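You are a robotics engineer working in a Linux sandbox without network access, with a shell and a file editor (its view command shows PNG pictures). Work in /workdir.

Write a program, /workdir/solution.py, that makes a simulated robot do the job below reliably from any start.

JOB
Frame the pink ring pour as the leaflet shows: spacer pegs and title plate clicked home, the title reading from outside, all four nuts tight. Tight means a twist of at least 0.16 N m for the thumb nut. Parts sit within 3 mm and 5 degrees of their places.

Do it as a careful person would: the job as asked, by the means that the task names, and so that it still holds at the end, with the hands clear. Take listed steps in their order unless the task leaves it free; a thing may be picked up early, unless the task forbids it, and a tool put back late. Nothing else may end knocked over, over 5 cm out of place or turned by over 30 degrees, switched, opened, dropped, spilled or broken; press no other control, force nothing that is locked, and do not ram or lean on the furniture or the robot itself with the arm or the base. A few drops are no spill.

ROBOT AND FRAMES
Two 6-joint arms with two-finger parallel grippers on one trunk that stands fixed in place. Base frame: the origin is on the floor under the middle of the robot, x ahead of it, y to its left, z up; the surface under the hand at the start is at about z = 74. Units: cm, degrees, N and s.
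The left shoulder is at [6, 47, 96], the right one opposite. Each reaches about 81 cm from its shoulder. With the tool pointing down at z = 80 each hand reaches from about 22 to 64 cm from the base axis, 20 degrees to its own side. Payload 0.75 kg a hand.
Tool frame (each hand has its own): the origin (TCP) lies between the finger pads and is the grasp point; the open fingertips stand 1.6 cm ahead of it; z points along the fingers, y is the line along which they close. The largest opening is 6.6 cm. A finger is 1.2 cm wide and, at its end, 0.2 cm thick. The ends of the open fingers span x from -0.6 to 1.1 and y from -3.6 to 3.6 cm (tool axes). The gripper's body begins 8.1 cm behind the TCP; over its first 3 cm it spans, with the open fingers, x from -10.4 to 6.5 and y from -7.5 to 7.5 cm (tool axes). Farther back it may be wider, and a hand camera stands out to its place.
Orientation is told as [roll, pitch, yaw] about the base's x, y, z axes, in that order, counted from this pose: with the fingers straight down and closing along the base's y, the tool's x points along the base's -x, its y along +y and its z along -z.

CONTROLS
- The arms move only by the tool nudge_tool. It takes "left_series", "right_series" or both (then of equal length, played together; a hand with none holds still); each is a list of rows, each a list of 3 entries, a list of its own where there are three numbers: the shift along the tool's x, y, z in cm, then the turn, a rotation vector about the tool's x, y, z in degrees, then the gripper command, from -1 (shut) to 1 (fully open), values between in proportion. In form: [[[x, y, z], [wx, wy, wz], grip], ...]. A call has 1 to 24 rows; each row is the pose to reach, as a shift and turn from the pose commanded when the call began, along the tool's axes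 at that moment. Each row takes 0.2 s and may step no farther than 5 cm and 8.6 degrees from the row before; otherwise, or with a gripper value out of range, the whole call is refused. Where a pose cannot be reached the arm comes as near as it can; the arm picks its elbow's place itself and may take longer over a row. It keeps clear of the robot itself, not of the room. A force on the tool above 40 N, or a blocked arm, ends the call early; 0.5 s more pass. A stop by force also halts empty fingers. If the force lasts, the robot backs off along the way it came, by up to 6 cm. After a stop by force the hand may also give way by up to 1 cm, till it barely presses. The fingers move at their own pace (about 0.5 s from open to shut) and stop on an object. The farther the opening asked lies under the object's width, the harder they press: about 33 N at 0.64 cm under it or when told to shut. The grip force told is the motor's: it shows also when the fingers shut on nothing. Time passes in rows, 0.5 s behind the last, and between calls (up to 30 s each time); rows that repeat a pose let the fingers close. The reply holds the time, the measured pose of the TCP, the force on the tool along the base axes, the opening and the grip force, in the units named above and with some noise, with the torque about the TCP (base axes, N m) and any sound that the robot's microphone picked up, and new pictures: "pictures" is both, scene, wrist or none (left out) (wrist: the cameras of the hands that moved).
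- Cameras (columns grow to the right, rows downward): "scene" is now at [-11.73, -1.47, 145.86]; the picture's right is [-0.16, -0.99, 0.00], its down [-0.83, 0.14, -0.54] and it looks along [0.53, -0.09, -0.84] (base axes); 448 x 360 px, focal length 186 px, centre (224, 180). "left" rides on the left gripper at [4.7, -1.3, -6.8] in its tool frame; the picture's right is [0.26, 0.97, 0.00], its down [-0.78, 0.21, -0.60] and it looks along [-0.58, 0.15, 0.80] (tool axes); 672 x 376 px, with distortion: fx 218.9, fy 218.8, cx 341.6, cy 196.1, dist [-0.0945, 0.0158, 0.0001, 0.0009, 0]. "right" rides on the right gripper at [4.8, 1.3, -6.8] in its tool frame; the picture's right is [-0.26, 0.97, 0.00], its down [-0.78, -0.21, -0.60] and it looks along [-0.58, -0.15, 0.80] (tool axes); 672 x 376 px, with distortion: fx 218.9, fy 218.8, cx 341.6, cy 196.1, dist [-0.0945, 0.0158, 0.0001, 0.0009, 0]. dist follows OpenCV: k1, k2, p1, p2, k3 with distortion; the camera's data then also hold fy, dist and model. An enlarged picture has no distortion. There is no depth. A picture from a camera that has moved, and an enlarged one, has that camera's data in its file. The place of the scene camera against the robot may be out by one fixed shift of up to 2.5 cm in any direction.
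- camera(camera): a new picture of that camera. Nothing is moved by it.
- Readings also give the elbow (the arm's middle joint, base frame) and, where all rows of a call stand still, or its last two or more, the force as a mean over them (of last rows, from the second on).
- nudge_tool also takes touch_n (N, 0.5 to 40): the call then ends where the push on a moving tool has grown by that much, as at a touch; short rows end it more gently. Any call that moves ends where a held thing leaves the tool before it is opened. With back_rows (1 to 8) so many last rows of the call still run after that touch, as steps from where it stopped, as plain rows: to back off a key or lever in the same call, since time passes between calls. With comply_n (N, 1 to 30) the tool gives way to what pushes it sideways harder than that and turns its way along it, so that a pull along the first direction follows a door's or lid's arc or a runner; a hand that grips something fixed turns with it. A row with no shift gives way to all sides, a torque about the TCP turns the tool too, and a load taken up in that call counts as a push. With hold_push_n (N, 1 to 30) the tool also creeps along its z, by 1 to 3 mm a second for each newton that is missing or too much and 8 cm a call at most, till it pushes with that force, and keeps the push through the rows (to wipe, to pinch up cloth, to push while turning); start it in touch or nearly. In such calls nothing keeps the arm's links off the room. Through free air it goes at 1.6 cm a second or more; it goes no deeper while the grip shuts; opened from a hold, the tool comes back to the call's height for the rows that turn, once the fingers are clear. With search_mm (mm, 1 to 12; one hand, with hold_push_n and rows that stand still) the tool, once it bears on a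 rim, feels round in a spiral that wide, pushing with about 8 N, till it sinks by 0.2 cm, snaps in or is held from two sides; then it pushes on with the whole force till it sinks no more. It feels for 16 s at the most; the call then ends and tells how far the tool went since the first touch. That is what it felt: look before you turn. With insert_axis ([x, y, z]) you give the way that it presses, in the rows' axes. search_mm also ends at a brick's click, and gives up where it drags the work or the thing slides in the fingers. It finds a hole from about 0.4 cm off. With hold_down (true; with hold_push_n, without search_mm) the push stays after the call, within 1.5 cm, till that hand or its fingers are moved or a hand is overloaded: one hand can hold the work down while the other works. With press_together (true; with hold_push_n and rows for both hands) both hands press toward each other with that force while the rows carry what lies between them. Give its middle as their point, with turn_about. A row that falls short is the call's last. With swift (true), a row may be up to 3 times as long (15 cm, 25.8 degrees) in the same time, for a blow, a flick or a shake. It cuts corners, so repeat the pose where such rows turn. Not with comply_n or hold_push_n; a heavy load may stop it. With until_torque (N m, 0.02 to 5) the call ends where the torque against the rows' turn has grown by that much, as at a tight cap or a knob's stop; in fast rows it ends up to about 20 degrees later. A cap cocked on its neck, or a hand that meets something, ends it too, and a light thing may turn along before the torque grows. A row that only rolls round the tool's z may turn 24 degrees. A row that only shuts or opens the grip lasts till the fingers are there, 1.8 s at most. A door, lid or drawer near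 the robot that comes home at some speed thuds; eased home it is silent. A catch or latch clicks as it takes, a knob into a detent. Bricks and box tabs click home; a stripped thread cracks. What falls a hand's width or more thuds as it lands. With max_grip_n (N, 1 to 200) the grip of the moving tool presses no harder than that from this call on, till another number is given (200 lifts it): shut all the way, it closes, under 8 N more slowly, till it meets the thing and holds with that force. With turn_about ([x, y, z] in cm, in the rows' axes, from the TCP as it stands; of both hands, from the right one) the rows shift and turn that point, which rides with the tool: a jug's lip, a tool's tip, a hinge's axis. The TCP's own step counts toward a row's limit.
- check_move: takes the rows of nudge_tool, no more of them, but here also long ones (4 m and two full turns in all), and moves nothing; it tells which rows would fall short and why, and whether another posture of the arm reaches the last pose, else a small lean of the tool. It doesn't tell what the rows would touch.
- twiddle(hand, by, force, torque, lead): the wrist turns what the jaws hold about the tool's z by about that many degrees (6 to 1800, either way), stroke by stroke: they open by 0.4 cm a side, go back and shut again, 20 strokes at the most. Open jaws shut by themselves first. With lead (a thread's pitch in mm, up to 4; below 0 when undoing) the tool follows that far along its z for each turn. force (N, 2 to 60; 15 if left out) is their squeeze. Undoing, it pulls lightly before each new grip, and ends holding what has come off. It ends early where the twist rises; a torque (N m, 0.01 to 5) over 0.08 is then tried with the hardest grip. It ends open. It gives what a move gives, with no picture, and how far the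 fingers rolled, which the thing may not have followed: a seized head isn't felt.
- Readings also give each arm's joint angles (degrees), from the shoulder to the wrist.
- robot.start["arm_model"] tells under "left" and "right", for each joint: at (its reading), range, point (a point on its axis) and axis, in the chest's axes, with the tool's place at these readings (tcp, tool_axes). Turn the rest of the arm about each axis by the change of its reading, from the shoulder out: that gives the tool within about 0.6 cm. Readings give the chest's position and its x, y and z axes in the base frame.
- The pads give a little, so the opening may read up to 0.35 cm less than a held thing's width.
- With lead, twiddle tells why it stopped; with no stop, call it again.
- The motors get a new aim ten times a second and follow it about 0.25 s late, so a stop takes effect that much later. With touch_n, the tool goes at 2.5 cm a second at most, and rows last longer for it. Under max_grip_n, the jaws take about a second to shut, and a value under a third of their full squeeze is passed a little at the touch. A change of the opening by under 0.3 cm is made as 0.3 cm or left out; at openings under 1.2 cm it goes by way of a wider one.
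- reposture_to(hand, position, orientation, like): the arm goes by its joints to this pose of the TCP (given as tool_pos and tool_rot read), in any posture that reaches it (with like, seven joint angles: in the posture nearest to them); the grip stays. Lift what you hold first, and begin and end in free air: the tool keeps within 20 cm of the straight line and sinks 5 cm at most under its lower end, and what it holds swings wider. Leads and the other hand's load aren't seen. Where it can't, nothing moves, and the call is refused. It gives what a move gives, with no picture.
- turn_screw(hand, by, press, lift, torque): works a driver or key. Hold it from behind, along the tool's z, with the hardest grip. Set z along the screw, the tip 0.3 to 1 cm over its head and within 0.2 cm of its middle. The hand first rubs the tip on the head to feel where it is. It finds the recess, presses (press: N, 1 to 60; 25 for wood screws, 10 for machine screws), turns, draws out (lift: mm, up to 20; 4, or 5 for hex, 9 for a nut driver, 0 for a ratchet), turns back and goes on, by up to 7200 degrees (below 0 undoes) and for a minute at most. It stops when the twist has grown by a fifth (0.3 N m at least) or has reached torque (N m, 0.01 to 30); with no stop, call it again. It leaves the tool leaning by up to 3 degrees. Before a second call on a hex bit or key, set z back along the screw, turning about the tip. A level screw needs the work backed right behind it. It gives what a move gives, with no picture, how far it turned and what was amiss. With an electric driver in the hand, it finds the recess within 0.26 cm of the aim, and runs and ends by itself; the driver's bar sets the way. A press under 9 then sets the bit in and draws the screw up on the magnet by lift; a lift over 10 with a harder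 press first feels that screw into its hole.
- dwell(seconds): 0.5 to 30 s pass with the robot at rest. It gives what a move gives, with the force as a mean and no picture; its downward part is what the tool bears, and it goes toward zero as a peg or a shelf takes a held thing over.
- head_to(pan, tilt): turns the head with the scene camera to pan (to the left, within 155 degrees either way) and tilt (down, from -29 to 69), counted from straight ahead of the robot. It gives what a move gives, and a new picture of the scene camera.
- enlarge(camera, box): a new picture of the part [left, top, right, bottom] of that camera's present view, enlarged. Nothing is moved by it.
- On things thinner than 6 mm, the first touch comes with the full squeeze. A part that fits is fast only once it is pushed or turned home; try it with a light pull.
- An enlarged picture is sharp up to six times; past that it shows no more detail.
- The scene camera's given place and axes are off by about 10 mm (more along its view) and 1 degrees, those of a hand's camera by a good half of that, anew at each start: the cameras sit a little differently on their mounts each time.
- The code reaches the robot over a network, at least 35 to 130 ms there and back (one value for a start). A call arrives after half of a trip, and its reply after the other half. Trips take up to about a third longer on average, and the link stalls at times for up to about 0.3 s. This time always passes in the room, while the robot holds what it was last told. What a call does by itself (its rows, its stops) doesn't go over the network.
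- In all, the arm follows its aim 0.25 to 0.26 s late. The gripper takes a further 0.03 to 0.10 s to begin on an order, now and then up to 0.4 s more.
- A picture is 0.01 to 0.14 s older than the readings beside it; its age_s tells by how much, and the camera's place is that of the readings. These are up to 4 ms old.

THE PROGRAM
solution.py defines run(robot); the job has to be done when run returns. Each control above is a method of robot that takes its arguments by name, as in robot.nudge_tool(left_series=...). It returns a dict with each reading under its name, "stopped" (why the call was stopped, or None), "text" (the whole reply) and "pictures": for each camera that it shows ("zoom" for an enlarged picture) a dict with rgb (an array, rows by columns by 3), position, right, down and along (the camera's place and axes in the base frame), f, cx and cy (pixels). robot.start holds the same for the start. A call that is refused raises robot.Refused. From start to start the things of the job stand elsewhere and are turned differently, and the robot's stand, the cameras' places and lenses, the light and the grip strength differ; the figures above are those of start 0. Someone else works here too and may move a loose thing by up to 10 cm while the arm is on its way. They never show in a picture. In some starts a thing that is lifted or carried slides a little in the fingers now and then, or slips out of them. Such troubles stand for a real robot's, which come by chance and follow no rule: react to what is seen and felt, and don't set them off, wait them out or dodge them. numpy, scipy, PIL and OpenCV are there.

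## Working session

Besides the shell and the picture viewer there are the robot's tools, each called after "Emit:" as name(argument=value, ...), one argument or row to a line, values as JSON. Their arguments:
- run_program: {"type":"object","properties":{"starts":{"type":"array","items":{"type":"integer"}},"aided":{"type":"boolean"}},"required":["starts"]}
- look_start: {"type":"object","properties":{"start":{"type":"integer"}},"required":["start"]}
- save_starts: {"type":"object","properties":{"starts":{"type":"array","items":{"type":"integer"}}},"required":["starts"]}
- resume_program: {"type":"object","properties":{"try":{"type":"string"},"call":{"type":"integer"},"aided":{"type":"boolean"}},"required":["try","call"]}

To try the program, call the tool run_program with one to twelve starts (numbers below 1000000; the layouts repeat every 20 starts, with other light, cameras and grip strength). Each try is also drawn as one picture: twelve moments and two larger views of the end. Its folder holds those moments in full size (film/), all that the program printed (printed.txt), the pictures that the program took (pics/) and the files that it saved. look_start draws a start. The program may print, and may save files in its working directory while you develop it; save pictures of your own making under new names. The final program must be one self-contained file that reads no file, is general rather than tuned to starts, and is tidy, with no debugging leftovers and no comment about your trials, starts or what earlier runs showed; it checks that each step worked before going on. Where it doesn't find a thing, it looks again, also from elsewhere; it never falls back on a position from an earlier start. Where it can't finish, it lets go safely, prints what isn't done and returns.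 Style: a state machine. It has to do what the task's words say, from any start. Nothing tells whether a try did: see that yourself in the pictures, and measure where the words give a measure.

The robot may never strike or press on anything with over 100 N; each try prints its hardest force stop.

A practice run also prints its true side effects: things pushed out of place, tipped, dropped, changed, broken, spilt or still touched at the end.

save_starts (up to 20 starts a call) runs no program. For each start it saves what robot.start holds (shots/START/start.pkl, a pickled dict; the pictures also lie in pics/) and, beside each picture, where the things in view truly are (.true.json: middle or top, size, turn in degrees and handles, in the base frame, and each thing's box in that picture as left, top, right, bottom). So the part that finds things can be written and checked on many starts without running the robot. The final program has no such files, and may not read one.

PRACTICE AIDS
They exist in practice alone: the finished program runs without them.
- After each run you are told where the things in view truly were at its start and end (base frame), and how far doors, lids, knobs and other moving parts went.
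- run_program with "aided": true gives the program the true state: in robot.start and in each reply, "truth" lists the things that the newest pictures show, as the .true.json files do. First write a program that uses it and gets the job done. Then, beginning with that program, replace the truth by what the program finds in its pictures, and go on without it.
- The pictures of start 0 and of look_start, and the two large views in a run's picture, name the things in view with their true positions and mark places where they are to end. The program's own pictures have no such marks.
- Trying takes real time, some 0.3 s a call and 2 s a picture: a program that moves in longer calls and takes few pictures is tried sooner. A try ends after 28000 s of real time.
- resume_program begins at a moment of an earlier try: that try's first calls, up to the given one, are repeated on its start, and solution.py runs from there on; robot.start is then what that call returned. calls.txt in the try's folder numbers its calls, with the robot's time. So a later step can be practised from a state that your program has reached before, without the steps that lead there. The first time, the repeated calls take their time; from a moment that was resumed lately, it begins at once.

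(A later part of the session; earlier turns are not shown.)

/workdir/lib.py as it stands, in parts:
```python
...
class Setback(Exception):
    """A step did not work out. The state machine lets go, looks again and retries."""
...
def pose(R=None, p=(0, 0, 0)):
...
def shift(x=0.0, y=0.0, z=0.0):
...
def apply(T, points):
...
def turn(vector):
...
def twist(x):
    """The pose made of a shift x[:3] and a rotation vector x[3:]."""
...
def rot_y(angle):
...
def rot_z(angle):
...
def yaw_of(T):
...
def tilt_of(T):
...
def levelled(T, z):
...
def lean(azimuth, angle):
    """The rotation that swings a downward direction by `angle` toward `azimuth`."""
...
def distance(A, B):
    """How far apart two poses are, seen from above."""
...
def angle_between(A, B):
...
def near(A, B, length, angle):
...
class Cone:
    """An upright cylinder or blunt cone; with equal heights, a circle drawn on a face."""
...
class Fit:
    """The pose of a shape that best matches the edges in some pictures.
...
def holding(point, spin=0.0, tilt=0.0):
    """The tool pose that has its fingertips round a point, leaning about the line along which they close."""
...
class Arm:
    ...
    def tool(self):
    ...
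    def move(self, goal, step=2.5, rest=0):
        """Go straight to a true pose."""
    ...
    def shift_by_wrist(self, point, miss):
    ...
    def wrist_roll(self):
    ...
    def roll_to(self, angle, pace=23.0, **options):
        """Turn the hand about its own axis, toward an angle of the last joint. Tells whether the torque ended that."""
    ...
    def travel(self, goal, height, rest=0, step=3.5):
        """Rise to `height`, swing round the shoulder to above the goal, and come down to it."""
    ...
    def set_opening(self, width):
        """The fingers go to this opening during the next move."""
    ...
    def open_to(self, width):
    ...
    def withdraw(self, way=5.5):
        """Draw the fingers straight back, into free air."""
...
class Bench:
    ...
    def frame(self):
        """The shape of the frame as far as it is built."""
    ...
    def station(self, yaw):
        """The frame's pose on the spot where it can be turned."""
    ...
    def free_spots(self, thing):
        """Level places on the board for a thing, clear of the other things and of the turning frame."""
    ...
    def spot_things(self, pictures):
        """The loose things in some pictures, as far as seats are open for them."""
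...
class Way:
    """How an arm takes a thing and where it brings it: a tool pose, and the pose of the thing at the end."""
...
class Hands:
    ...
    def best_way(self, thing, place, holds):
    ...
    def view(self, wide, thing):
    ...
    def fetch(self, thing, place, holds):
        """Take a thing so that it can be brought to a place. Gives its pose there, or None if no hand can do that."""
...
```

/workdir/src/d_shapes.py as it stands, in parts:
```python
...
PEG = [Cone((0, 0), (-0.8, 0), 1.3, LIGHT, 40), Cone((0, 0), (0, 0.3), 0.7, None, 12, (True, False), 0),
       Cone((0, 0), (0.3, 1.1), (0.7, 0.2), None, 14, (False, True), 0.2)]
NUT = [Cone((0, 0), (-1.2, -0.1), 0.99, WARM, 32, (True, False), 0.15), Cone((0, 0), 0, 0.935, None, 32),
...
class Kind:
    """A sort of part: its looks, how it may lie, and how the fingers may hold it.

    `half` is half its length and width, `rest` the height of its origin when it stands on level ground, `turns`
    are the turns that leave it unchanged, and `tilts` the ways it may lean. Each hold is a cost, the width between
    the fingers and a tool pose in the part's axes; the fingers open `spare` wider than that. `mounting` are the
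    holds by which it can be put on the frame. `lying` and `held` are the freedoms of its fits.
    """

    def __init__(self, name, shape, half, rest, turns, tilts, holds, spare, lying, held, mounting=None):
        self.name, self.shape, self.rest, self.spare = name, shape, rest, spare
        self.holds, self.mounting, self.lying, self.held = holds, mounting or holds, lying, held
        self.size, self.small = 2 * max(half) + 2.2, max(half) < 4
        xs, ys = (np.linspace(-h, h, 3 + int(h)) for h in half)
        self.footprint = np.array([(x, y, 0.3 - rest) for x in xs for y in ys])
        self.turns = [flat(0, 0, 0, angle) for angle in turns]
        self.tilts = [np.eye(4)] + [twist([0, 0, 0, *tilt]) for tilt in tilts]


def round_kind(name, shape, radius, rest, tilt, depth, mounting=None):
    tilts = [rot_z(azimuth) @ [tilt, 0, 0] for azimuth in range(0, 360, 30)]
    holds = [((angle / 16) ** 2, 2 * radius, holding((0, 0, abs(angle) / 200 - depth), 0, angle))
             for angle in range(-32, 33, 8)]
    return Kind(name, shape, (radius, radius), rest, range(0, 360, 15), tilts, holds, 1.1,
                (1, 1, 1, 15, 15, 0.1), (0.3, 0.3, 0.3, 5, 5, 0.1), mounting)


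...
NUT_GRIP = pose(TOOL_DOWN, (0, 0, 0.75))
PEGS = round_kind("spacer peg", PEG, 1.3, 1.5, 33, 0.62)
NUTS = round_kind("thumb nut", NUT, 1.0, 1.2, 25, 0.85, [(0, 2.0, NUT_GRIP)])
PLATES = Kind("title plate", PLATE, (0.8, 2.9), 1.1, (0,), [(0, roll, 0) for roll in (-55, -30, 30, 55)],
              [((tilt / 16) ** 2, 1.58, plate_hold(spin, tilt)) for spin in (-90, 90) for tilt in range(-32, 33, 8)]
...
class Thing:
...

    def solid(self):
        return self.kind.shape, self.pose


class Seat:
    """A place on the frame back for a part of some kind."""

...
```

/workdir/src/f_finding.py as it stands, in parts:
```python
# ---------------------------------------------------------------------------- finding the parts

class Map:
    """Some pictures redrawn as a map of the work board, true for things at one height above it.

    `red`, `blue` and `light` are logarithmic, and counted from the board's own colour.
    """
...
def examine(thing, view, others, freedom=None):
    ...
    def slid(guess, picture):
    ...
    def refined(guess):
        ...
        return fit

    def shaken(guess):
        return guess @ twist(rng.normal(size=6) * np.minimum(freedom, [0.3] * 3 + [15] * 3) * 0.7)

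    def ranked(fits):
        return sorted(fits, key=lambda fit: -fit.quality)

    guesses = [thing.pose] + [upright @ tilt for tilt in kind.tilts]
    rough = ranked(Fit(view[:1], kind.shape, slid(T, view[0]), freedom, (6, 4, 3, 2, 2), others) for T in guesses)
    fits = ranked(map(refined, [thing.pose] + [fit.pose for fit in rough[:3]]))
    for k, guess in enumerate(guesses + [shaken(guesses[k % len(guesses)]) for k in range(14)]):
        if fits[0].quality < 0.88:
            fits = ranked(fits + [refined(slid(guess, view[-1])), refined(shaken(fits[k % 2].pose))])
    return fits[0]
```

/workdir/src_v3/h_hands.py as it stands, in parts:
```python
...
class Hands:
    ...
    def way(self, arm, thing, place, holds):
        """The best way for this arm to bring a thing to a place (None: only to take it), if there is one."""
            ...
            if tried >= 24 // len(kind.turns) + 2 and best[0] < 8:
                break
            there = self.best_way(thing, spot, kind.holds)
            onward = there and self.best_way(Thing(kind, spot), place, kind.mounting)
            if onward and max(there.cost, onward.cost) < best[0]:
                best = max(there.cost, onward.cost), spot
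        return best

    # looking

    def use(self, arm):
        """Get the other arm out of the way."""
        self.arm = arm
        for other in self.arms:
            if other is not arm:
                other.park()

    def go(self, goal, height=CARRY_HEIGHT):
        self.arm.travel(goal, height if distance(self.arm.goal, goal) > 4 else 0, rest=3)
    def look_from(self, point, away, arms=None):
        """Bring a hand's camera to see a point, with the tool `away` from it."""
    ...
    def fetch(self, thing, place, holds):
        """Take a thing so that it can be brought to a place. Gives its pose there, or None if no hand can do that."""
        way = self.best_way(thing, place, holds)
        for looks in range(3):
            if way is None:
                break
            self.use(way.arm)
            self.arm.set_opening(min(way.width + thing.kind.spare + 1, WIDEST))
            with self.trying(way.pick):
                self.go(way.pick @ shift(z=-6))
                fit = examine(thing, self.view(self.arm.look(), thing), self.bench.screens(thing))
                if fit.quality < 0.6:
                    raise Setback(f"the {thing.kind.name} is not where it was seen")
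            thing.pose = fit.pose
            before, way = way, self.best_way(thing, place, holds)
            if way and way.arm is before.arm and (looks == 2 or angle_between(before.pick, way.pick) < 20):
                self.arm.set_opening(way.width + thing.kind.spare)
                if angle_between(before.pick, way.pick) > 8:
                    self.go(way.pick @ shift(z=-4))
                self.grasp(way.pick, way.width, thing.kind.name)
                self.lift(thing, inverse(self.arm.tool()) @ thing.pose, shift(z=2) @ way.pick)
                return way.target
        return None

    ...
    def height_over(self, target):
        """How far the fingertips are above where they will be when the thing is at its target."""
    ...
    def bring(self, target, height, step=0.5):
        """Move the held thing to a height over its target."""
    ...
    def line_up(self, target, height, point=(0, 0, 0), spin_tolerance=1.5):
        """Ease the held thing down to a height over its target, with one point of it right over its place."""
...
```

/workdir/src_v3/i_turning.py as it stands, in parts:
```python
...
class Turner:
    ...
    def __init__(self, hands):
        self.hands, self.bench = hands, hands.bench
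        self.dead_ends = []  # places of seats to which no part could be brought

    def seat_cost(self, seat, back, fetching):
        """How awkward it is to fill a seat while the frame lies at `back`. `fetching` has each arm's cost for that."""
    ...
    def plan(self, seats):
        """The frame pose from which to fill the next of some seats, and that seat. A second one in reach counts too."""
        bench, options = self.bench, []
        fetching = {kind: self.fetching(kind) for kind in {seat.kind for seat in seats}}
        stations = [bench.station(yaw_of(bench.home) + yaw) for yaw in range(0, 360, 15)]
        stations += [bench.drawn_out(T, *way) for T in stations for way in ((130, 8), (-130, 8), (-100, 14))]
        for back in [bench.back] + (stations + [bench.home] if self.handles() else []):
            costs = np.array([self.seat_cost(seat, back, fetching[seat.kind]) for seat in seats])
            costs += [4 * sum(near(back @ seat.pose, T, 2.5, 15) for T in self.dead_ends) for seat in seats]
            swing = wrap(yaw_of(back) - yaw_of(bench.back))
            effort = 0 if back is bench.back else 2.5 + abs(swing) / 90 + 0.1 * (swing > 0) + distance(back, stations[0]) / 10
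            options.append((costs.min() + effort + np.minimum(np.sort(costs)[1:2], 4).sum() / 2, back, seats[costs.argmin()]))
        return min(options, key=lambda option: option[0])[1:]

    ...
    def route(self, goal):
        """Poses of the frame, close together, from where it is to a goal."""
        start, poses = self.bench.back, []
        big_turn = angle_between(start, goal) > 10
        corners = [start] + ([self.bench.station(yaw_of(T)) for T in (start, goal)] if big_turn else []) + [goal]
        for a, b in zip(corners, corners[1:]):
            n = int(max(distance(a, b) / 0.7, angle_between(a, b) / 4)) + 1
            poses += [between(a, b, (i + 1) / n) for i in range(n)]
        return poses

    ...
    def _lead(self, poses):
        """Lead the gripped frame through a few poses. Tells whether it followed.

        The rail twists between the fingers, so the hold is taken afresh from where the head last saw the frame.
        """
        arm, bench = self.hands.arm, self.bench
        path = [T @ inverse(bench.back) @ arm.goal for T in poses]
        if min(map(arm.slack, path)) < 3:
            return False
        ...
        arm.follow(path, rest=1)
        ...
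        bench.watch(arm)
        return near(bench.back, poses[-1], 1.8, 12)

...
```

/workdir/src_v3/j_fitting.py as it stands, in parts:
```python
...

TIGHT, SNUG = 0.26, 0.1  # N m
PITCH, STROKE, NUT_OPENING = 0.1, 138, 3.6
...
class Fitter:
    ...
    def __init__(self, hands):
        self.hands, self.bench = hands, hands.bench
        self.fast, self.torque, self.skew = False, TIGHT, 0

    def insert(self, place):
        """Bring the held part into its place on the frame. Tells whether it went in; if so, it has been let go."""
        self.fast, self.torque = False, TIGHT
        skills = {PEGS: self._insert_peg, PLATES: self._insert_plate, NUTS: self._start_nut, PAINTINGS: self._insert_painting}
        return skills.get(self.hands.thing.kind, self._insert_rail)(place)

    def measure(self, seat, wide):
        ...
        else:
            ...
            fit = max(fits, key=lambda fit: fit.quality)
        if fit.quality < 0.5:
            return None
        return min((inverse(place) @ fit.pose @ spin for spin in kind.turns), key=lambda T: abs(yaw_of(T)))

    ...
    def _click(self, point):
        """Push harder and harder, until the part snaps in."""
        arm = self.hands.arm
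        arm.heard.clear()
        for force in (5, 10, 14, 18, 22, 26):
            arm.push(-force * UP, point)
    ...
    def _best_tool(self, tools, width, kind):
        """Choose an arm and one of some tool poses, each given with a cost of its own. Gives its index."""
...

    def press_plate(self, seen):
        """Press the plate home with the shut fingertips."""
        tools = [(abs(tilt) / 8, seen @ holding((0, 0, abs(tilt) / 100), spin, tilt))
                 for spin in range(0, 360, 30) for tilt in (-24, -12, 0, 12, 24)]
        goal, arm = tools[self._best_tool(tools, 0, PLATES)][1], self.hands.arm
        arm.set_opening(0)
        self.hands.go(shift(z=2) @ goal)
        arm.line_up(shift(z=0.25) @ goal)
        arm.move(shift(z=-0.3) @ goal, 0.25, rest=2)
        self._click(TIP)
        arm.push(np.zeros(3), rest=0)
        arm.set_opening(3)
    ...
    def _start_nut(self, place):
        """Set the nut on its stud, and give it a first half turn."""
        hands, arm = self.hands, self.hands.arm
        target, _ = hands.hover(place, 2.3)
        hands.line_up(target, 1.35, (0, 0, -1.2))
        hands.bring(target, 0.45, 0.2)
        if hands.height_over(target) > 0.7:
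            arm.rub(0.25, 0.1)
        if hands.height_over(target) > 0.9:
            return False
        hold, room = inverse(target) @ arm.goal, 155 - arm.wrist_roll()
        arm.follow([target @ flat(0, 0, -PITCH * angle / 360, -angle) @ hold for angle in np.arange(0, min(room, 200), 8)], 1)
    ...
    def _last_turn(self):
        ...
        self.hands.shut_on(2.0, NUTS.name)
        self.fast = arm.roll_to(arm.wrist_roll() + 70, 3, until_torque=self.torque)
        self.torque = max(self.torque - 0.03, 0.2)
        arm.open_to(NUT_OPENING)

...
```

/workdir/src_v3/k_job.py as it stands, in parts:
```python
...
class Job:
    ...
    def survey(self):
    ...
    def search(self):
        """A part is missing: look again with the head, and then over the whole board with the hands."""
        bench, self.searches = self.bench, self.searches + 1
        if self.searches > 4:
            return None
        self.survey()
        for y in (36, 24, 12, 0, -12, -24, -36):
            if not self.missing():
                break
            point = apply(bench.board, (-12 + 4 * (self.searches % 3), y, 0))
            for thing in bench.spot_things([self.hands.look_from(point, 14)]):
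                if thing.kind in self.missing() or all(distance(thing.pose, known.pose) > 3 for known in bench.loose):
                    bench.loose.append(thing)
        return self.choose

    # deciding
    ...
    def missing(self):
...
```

```bash
cd /workdir && python3 - <<'E'
def sub(f,a,b,n=1):
    s=open('src/'+f).read(); assert s.count(a)>=1,(f,a); open('src/'+f,'w').write(s.replace(a,b,n))
# ---- shapes
sub('d_shapes.py','''       Cone((0, 0), (0.3, 1.1), (0.7, 0.2), None, 14, (False, True), 0.2)]''','''       Cone((0, 0), (0.3, 1.1), (0.7, 0.2), None, 14, (False, True), 0.2), Cone((0, 0), (-1.5, -0.8), 0.3, None, 14)]''')
sub('d_shapes.py','''    holds by which it can be put on the frame. `lying` and `held` are the freedoms of its fits.
''','''    holds by which it can be put on the frame. `lying` and `held` are the freedoms of its fits. A part that can fall
    over has such poses in `fallen`; by the holds in `rolling` it is swung to a pose in `toppling`, and rights itself.
''')
sub('d_shapes.py','''        self.tilts = [np.eye(4)] + [twist([0, 0, 0, *tilt]) for tilt in tilts]


def round_kind(name, shape, radius, rest, tilt, depth, mounting=None):
    tilts = [rot_z(azimuth) @ [tilt, 0, 0] for azimuth in range(0, 360, 30)]
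    holds = [((angle / 16) ** 2, 2 * radius, holding((0, 0, abs(angle) / 200 - depth), 0, angle))
             for angle in range(-32, 33, 8)]
    return Kind(name, shape, (radius, radius), rest, range(0, 360, 15), tilts, holds, 1.1,
                (1, 1, 1, 15, 15, 0.1), (0.3, 0.3, 0.3, 5, 5, 0.1), mounting)
''','''        self.tilts = [np.eye(4)] + list(tilts)
        self.fallen, self.rolling, self.toppling = [], [], []


def tipped(angle, step=30):
    return [pose(lean(azimuth, angle)) for azimuth in range(0, 360, step)]


def round_kind(name, shape, radius, rest, depth, tilt, toppling, fallen, mounting=None):
    holds = [((angle / 16) ** 2, 2 * radius, holding((0, 0, abs(angle) / 200 - depth), 0, angle))
             for angle in range(-32, 33, 8)]
    kind = Kind(name, shape, (radius, radius), rest, range(0, 360, 15), tipped(tilt), holds, 1.1,
                (1, 1, 1, 15, 15, 0.1), (0.3, 0.3, 0.3, 5, 5, 0.1), mounting)
    kind.fallen = [shift(z=radius - rest) @ T @ shift(*-shape[0].middle) for angle in fallen for T in tipped(angle)]
    kind.rolling = [(0, 2 * radius, holding(shape[0].middle, 0, side * angle) @ shift(z=0.3))
                    for side in (-1, 1) for angle in range(45, 106, 10)]
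    kind.toppling = [shift(z=0.45) @ T for T in tipped(toppling, 60)]
    return kind
''')
sub('d_shapes.py','''PEG, 1.3, 1.5, 33, 0.62)''','''PEG, 1.3, 1.5, 0.62, 33, 55, (90, 135))''')
sub('d_shapes.py','''NUT, 1.0, 1.2, 25, 0.85, [(0''','''NUT, 1.0, 1.2, 0.85, 25, 35, (90,), [(0''')
sub('d_shapes.py','''[(0, roll, 0) for roll in (-55, -30, 30, 55)]''','''[pose(rot_y(roll)) for roll in (-55, -30, 30, 55)]''')
sub('d_shapes.py','''    def solid(self):
        return self.kind.shape, self.pose
''','''    def solid(self):
        return self.kind.shape, self.pose

    def has_fallen(self):
        return bool(self.kind.fallen) and tilt_of(self.pose) > 62
''')
# ---- examine
sub('f_finding.py','''    guesses = [thing.pose] + [upright @ tilt for tilt in kind.tilts]
    rough = ranked(Fit(view[:1], kind.shape, slid(T, view[0]), freedom, (6, 4, 3, 2, 2), others) for T in guesses)
    fits = ranked(map(refined, [thing.pose] + [fit.pose for fit in rough[:3]]))
    for k, guess in enumerate(guesses + [shaken(guesses[k % len(guesses)]) for k in range(14)]):
        if fits[0].quality < 0.88:
            fits = ranked(fits + [refined(slid(guess, view[-1])), refined(shaken(fits[k % 2].pose))])
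    return fits[0]
''','''    def best_of(guesses):
        rough = ranked(Fit(view[:1], kind.shape, slid(T, view[0]), freedom, (6, 4, 3, 2, 2), others) for T in guesses)
        fits = ranked(map(refined, guesses[:1] + [fit.pose for fit in rough[:3]]))
        for k, guess in enumerate(guesses + [shaken(guesses[k % len(guesses)]) for k in range(14)]):
            if fits[0].quality < 0.88:
                fits = ranked(fits + [refined(slid(guess, view[-1])), refined(shaken(fits[k % 2].pose))])
        return fits[0]

    best = best_of([thing.pose] + [upright @ T for T in kind.tilts])
    if kind.fallen and best.quality < 0.8:
        other = best_of([upright @ T for T in kind.fallen])
        return other if other.quality > best.quality + 0.05 else best
    return best
''')
E
cat > x2.py <<'E'
def drop(job,kind,R,height,spot):
    h,b=job.hands,job.bench
    things=sorted(b.things(kind),key=lambda t:(h.best_way(t,None,kind.holds) or Way(99,0,0,0,0,0)).cost)
    thing=things[0]
    arm=h.best_way(thing,None,kind.holds).arm
    target=h.fetch(thing,None,kind.holds)
    if h.thing is None: print('no fetch'); return
    a=h.arm
    a.travel(shift(z=height)@pose(R@a.goal[:3,:3],a.goal[:3,3]),0,rest=3)
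    h.thing=None; a.open_to(5); a.withdraw()
E
./mk.sh; python3 t31.py 0 > v/o0.txt & python3 t31.py 1 > v/o1.txt; wait; cat v/o0.txt v/o1.txt | sort | grep -v rail
```

```text
20 116 relay spacer peg 0.29 -> 0.41 n 100 [ 37.19  23.06  75.94  -2.97 121.22] old [37.   21.58 76.76 -0.22 11.78] 4.8s
20 141 relay spacer peg 0.40 -> 0.63 n 67 [30.41  0.18 77.61 90.25  1.57] old [30.34 -2.04 78.4  81.63 46.72] 3.5s
20 834 verify thumb nut 0.97 -> 0.90 n 62 [ 53.91 -24.76  79.7  178.22   5.32] old [  53.98  -24.76   79.5  -179.77    2.78] 0.3s
21 117 take spacer peg 0.17 -> 0.49 n 100 [27.22 47.64 76.93  0.87 89.99] old [27.27 49.8  76.28  1.12 21.01] 4.9s
24 1078 take title plate 0.86 -> 0.89 n 117 [ 37.1  -26.5   75.82 -45.26   7.52] old [ 37.1  -26.5   75.8  -45.29   1.42] 0.6s
24 975 relay thumb nut 0.66 -> 0.66 n 58 [ 34.91 -44.39  77.08  13.56   4.05] old [ 34.91 -44.39  77.09  14.48   4.06] 2.2s
25 649 verify thumb nut 0.42 -> 0.77 n 78 [ 42.39   5.1   79.81 171.77  52.32] old [  42.5     5.73   80.1  -175.58   16.81] 2.9s
25 658 verify thumb nut 0.42 -> 0.63 n 46 [  42.96    6.97   81.09 -179.68   86.43] old [ 42.48   5.34  80.47 179.32  10.38] 3.0s
29 940 take thumb nut 0.71 -> 0.76 n 75 [ 59.37 -44.97  75.61  -3.35  17.28] old [ 59.37 -44.97  75.55   1.34  17.43] 2.9s
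30 768 verify thumb nut 0.82 -> 0.97 n 60 [ 52.89 -24.69  79.56 177.71   1.06] old [ 52.88 -24.69  79.6  177.24   8.26] 0.3s
30 858 verify thumb nut 0.29 -> 0.74 n 46 [ 52.21 -22.25  80.35  61.    90.03] old [ 52.07 -23.05  79.22  60.52  13.37] 2.9s
30 863 verify thumb nut 0.26 -> 0.67 n 46 [ 50.67 -22.47  80.79  67.91  82.26] old [ 52.51 -23.96  78.88  55.99  31.44] 2.9s
34 1210 verify title plate 0.79 -> 0.80 n 86 [ 36.75  -5.68  79.12 -14.79   0.76] old [ 36.75  -5.68  79.12 -14.79   0.62] 1.1s
34 276 make_room title plate 0.24 -> 0.24 n 107 [ 34.05   2.19  73.89 174.29  49.21] old [ 33.51   2.4   74.88 -19.19  60.38] 1.1s
35 1076 verify thumb nut 0.32 -> 0.65 n 46 [ 55.34 -20.69  80.41 -38.43  83.67] old [ 55.08 -21.91  79.45 -25.88  21.33] 2.9s
35 1085 verify thumb nut 0.32 -> 0.68 n 77 [ 53.17 -20.45  81.01 159.07 103.47] old [ 55.19 -22.08  79.65 -31.09  33.12] 3.0s
```

```bash
cd /workdir && python3 - <<'E'
def sub(f,a,b,n=1):
    s=open('src/'+f).read(); assert s.count(a)>=1,(f,a); open('src/'+f,'w').write(s.replace(a,b,n))
# ---- hands
sub('f_finding.py','''# ---------------------------------------------------------------------------- finding the parts

''','''# ---------------------------------------------------------------------------- finding the parts

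SURE = 0.68  # the least quality of a fit that is believed


''')
sub('h_hands.py','if fit.quality < 0.6:\n                    raise Setback(f"the {thing.kind.name} is not where','if fit.quality < SURE:\n                    raise Setback(f"the {thing.kind.name} is not where')
sub('h_hands.py','''    # looking

''','''    def best_toppling(self, thing):
        """The pose in which to let go of a fallen thing so that it rights itself, or None."""
        spots = sorted(self.bench.free_spots(thing), key=lambda T: distance(T, thing.pose))
        places = [spot @ T for spot in spots[:1] + spots[len(spots) // 5::len(spots) // 3 + 1] for T in thing.kind.toppling]
        ways = [(self.best_way(thing, place, thing.kind.rolling), place) for place in places]
        return min(((way.cost, place) for way, place in ways if way), key=lambda pair: pair[0], default=(0, None))[1]

    # looking

''')
# ---- turning
sub('i_turning.py','''        self.dead_ends = []  # places of seats to which no part could be brought
''','''        self.dead_ends = []  # places of seats to which no part could be brought
        self.tried = []  # where the frame was to be brought since a seat was last filled
''')
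sub('i_turning.py','''            effort = 0 if back is bench.back else 2.5 + abs(swing) / 90 + 0.1 * (swing > 0) + distance(back, stations[0]) / 10
''','''            effort = (back is not bench.back) * (2.5 + abs(swing) / 90 + 0.1 * (swing > 0) + distance(back, stations[0]) / 10
                                                 + 2 * sum(near(back, T, 2, 10) for T in self.tried))
''')
sub('i_turning.py','''        big_turn = angle_between(start, goal) > 10
        corners = [start] + ([self.bench.station(yaw_of(T)) for T in (start, goal)] if big_turn else []) + [goal]
''','''        stations = [self.bench.station(yaw_of(T)) for T in (start, goal)] if angle_between(start, goal) > 10 else []
        corners = [start] + [T for T in stations if not near(T, start, 2.2, 1)] + [goal]
''')
sub('i_turning.py','''        return near(bench.back, poses[-1], 1.8, 12)''','''        return near(bench.back, poses[-1], 2.6, 12) and arm.width < 2.65''')
# ---- fitting
sub('j_fitting.py','TIGHT, SNUG = 0.26, 0.1','TIGHT, SNUG = 0.22, 0.1')
sub('j_fitting.py','''        self.fast = arm.roll_to(arm.wrist_roll() + 70, 3, until_torque=self.torque)
        self.torque = max(self.torque - 0.03, 0.2)
''','''        torque, self.torque = self.torque, max(self.torque - 0.015, 0.19)
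        self.fast = arm.roll_to(arm.wrist_roll() + 39, 3, until_torque=torque)
''')
sub('j_fitting.py','''        if fit.quality < 0.5:
            return None''','''        if fit.quality < (SURE if kind.small else 0.5):
            return None''')
sub('j_fitting.py','''        arm = self.hands.arm
        arm.heard.clear()
        for force''','''        arm = self.hands.arm
        for force''')
sub('j_fitting.py','''        self.fast, self.torque = False, TIGHT
        skills''','''        self.fast, self.torque = False, TIGHT
        self.hands.arm.heard.clear()
        skills''')
sub('j_fitting.py','''    def press_plate(self, seen):
        """Press the plate home with the shut fingertips."""
        tools = [(abs(tilt) / 8, seen @ holding((0, 0, abs(tilt) / 100), spin, tilt))
                 for spin in range(0, 360, 30) for tilt in (-24, -12, 0, 12, 24)]
        goal, arm = tools[self._best_tool(tools, 0, PLATES)][1], self.hands.arm
        arm.set_opening(0)
        self.hands.go(shift(z=2) @ goal)
        arm.line_up(shift(z=0.25) @ goal)
        arm.move(shift(z=-0.3) @ goal, 0.25, rest=2)
        self._click(TIP)
''','''    def press(self, kind, seen):
        """Press the plate or a peg home with the fingertips. One that is pressed in full makes no second click."""
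        width = 1.7 if kind is PEGS else 0
        tools = [(abs(tilt) / 8, levelled(seen, seen[2, 3]) @ holding((0, 0, abs(tilt) / 100), spin, tilt))
                 for spin in range(0, 360, 30) for tilt in (-24, -12, 0, 12, 24)]
        goal, arm = tools[self._best_tool(tools, width, PLATES)][1], self.hands.arm
        arm.set_opening(width)
        arm.heard.clear()
        self.hands.go(shift(z=2) @ goal)
        arm.line_up(shift(z=0.25) @ goal)
        arm.move(shift(z=-0.3) @ goal, 0.25, rest=2)
        self._click(TIP)
        self.presses += 1
        self.fast |= self.presses > 1
''')
sub('j_fitting.py','''        self.fast, self.torque, self.skew = False, TIGHT, 0''','''        self.fast, self.torque, self.presses, self.skew = False, TIGHT, 0, 0''')
sub('j_fitting.py','''        self.fast, self.torque = False, TIGHT
''','''        self.fast, self.torque, self.presses = False, TIGHT, 0
''')
sub('j_fitting.py','''        hands.line_up(target, 1.35, (0, 0, -1.2))
        hands.bring(target, 0.45, 0.2)
        if hands.height_over(target) > 0.7:
            arm.rub(0.25, 0.1)
        if hands.height_over(target) > 0.9:
            return False
''','''        foot = np.array([0, 0, -1.2])
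        hands.line_up(target, 1.4, foot)
        hands.bring(target, 1.0, 0.2)
        arm.rub(0.2, 0.55)
        for radius in (0.25, 0.4):
            if hands.height_over(target) > 0.68:
                miss = apply(target, foot) - apply(arm.tool() @ hands.held, foot)
                arm.shift_by_wrist(apply(hands.held, foot), miss * [1, 1, 0])
                arm.rub(radius, 0.05)
        if hands.height_over(target) > 0.72:
            return False
''')
sub('j_fitting.py','''        """Set the nut on its stud, and give it a first half turn."""''','''        """Rub the nut about on its stud's tip until it sinks onto it, and give it a first half turn."""''')
# ---- the job
sub('k_job.py','''        self.survey()
        for y in (36, 24, 12, 0, -12, -24, -36):
            if not self.missing():
                break
            point = apply(bench.board, (-12 + 4 * (self.searches % 3), y, 0))
            for thing in bench.spot_things([self.hands.look_from(point, 14)]):
                if thing.kind in self.missing() or all(distance(thing.pose, known.pose) > 3 for known in bench.loose):
                    bench.loose.append(thing)
        return self.choose
''','''        self.survey()
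        points = [apply(bench.board, (x + 2 * self.searches, y, 0)) for x, ys in ((-15, YS), (0, YS[::-1])) for y in ys]
        for point in [hands.let_go_at] * (hands.let_go_at is not None) + points:
            if not self.missing():
                break
            hands.look_for(self.missing(), point)
        return self.choose
''')
sub('k_job.py','''        bench, self.searches = self.bench, self.searches + 1
''','''        hands, bench, self.searches = self.hands, self.bench, self.searches + 1
''')
E
sed -n 1,5p src/k_job.py
```

```text
# ---------------------------------------------------------------------------- the state machine

class Job:
    """Each state is a method that does one step, checks it, and returns the next state."""
```

```bash
cd /workdir; wc -l src/*.py; cat mk.sh x1.py; cat src/k_job.py
```

```text
   121 src/a_geometry.py
   296 src/b_vision.py
   330 src/c_arm.py
   137 src/d_shapes.py
   184 src/dev.py
   107 src/e_survey.py
   163 src/f_finding.py
   153 src/g_bench.py
   268 src/h_hands.py
   122 src/i_turning.py
   266 src/j_fitting.py
   254 src/k_job.py
  2401 total
#!/bin/bash
# mk.sh [experiment.py] : build solution.py (dev) and lib.py
cd /workdir
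cat src/[a-z]_*.py src/dev.py > lib.py
if [ -n "$1" ]; then (echo "import sys; sys.path.insert(0,'/workdir')"; echo "from lib import *"; cat $1; echo "def run(robot): harness(robot, main)") > solution.py; fi
python3 -c "import lib"
def main(r): go(r, stop=lambda job, name: job.setbacks > 6 or r.t > 2000)
# ---------------------------------------------------------------------------- the state machine

class Job:
    """Each state is a method that does one step, checks it, and returns the next state."""

    MOST_STEPS, MOST_SETBACKS = 400, 40

    def __init__(self, robot):
        self.robot, self.overview = robot, Overview(robot)
        self.arms = Arm(robot, "left"), Arm(robot, "right")
        self.bench = self.hands = self.turner = self.fitter = None
        self.seat = None  # the seat that is being filled
        self.place = None  # where on the frame the held part is to go
        self.placed = False  # whether a part lies on the seat, not yet found to be fast
        self.seen = None  # how that part was last seen, in the seat's axes
        self.origin = None  # where the picture was taken from
        self.station = None  # where the frame is being brought
        self.steps = self.setbacks = self.tries = self.searches = self.homeward = 0

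    def run(self, state):
        while state and self.steps < self.MOST_STEPS and self.setbacks < self.MOST_SETBACKS:
            state = self.step(state)
        self.finish()

    def step(self, state):
        self.steps += 1
        try:
            return state()
        except (Setback, self.robot.Refused) as setback:
            print(f"{state.__name__}: {setback}")
            self.setbacks += 1
            return self.recover if self.bench else self.prepare

    # getting ready

    def prepare(self):
        """Find the frame back, and learn from it where the hands truly are."""
        for arm in self.arms:
            arm.resync()
            arm.park()
        pan, tilt = HEAD_AIMS[self.setbacks % len(HEAD_AIMS)]
        self.robot.head_to(pan=pan, tilt=tilt)
        first = self.overview.find_back()
        calibration = Calibration(self.arms, first)
        for arm in self.arms:
            used = calibration.learn(arm)
            arm.park()
            if used < 5:
                raise Setback(f"the {arm.name} hand hardly sees the frame back")
        last = self.overview.find_back()
        if np.linalg.norm(np.subtract(*self.overview.wide.pixels([first[:3, 3], last[:3, 3]]))) > 0.6:
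            raise Setback("the frame back has moved")
        self.bench = Bench(self.overview, calibration.back, last)
        self.hands = Hands(self.arms, self.bench)
        self.turner, self.fitter = Turner(self.hands), Fitter(self.hands)
        return self.survey

    def survey(self):
        for arm in self.arms:
            arm.park()
        self.bench.survey()
        return self.choose

    def search(self):
        """A part is missing: look again with the head, and then over the whole board with the hands."""
        hands, bench, self.searches = self.hands, self.bench, self.searches + 1
        if self.searches > 4:
            return None
        self.survey()
        points = [apply(bench.board, (x + 2 * self.searches, y, 0)) for x, ys in ((-15, YS), (0, YS[::-1])) for y in ys]
        for point in [hands.let_go_at] * (hands.let_go_at is not None) + points:
            if not self.missing():
                break
            hands.look_for(self.missing(), point)
        return self.choose

    # deciding

    def due(self):
        """The open seats of the leaflet's present step."""
        return next(filter(None, map(self.bench.open_seats, STEPS)), [])

    def missing(self):
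        return {seat.kind for seat in self.due() if not self.bench.things(seat.kind)}

    def choose(self):
        self.tries = 0
        if self.missing():
            return self.search
        if PAINTING_SEAT in self.due():
            self.seat = PAINTING_SEAT
            return self.take_painting
        if self.due():
            self.station, self.seat = self.turner.plan(self.due())
            return self.take if self.station is self.bench.back else self.make_room
        self.station, self.homeward = self.bench.home, self.homeward + 1
        return None if near(self.bench.back, self.station, 4, 25) or self.homeward > 2 else self.turn_frame

    # moving the frame and the parts about

    def make_room(self):
        """Put aside what the turning frame would hit."""
        self.survey()
        for thing in self.turner.in_the_way():
            _, spot = self.hands.best_spot(thing)
            if spot is not None:
                return self.shift_to(thing, spot, self.make_room)
        return self.turn_frame

    def turn_frame(self):
        self.tries += 1
        if self.tries > 6:
            self.turner.dead_ends.append(self.station @ self.seat.pose)
            raise Setback("the frame does not get to where it is wanted")
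        self.turner.drag(self.station)
        return self.choose if near(self.bench.back, self.station, 1.2, 6) else self.turn_frame

    def relay(self):
        """No hand can bring a part to the seat from where it lies, so one is first put where a hand can."""
        place = self.bench.back @ self.seat.pose
        options = [(*self.hands.best_spot(thing, place), thing) for thing in self.bench.things(self.seat.kind)]
        _, spot, thing = min(options, key=lambda option: option[0])
        if spot is None:
            self.turner.dead_ends.append(place)
            raise Setback(f"no {thing.kind.name} can be brought to its seat")
        return self.shift_to(thing, spot, self.take)

    def shift_to(self, thing, spot, then):
        target = self.hands.fetch(thing, spot, thing.kind.holds)
        if target is None:
            self.hands.failures.append(thing.pose @ holding((0, 0, 0)))
            raise Setback(f"the {thing.kind.name} cannot be put aside")
        self.hands.set_down(target)
        return then

    # filling a seat

    def take(self):
        hands, kind = self.hands, self.seat.kind
        place = self.bench.back @ self.seat.pose
        way = cheapest(hands.best_way(thing, place, kind.mounting) for thing in self.bench.things(kind))
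        if way is None:
            return self.relay
        target = hands.fetch(way.thing, place, kind.mounting)
        if target is None:
            return self.choose
        self.place, self.tries = inverse(self.bench.back) @ target, 0
        return self.insert

    def take_painting(self):
        thing = self.bench.things(PAINTINGS)[0]
        self.fitter.take_painting(thing)
        self.place, self.origin = self.seat.pose, thing.pose
        return self.insert

    def insert(self):
        self.placed, self.tries = True, self.tries + 1
        if self.fitter.insert(self.place):
            self.tries = 0
            return self.verify
        if self.tries < 3:
            return self.insert
        self.hands.failures.append(self.hands.arm.goal)
        self.placed = False
        raise Setback(f"the {self.seat.kind.name} does not go in")

    def verify(self):
        """Look at the seat, and tell from what is seen and what was felt whether it is done."""
        hands, bench, seat, kind = self.hands, self.bench, self.seat, self.seat.kind
        middle = (bench.back @ seat.pose)[:3, 3]
        in_view = self.tries == 0 and kind is not PAINTINGS and distance(hands.arm.goal, pose(None, middle)) < 9
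        wide = hands.arm.look() if in_view else hands.look_from(middle, 7 if kind.small else 13)
        self.seen, self.tries = self.fitter.measure(seat, wide), self.tries + 1
        if self.seen is None and self.tries < 3:
            hands.failures.append(hands.arm.goal)
            return self.verify
        if self.seen is None:
            self.placed = False
            raise Setback(f"the {kind.name} is not on its seat")
        off, height, tilt = distance(self.seen, np.eye(4)), self.seen[2, 3], tilt_of(self.seen)
        if kind.small:
            engaged = off < (1.1 if kind is NUTS else 0.5) and tilt < 15 and -0.4 < height < 1.2
            done = engaged and self.fitter.fast and height < 0.35
        else:
            engaged = kind is PAINTINGS
            done = off < 0.3 and height < 0.4 and (kind is not PAINTINGS or angle_between(self.seen, np.eye(4)) < 2.5)
        if done:
            bench.fill(seat)
            self.placed, self.searches = False, 0
            return self.choose
        if engaged and kind is not PEGS and self.tries < 10:
            return self.fasten
        self.placed = False
        if kind is PAINTINGS or kind is NUTS and engaged and height < 0.6:
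            return None
        bench.loose.append(Thing(kind, bench.seen_back @ seat.pose @ self.seen))
        return self.take

    def fasten(self):
        seen = self.bench.seen_back @ self.seat.pose @ self.seen
        if self.seat.kind is NUTS:
            self.fitter.tighten(seen, self.seen[2, 3])
        elif self.seat.kind is PLATES:
            self.fitter.press_plate(seen)
        else:
            self.fitter.nudge_painting(seen)
        return self.verify

    # setbacks and the end

    def recover(self):
        """Get the hand clear and empty, and find out how things stand."""
        self.empty_hand()
        return self.verify if self.placed else self.survey

    def empty_hand(self):
        """A held part is put back on the board, unless it may be caught on its seat."""
        hands, arm = self.hands, self.hands.arm
        thing, hands.thing = hands.thing, None
        if thing and self.placed:
            to_seat = inverse(self.bench.back @ self.seat.pose) @ arm.tool() @ hands.held
            thing = thing if np.linalg.norm(to_seat[:3, 3]) > 1.1 else None
        if thing is None or arm.width < 0.8:
            if arm.tool()[2, 3] < CARRY_HEIGHT - 2:
                arm.open_to(WIDEST if tilt_of(arm.goal) < 125 else arm.width + 0.8)
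                arm.withdraw()
            arm.resync()
            return
        arm.move(shift(z=4) @ arm.goal, 0.8, rest=2)
        arm.resync()
        hands.thing, self.placed = thing, False
        if thing.kind is PAINTINGS:
            hands.carry(self.origin @ propped(19), 1.5)
            self.fitter.lay_painting(shift(z=-0.4) @ self.origin)
        else:
            hands.put_down()

    def finish(self):
        for _ in range(3):
            try:
                if self.bench:
                    self.empty_hand()
                for arm in self.arms:
                    arm.park()
                break
            except (Setback, self.robot.Refused) as setback:
                print(f"finish: {setback}")
        undone = [seat.kind.name for seat in (self.bench.open_seats(SEATS) if self.bench else SEATS)]
        print("Not done: " + ", ".join(undone) + "." if undone else "The picture is framed.")


def run(robot):
    job = Job(robot)
    job.run(job.prepare)
```

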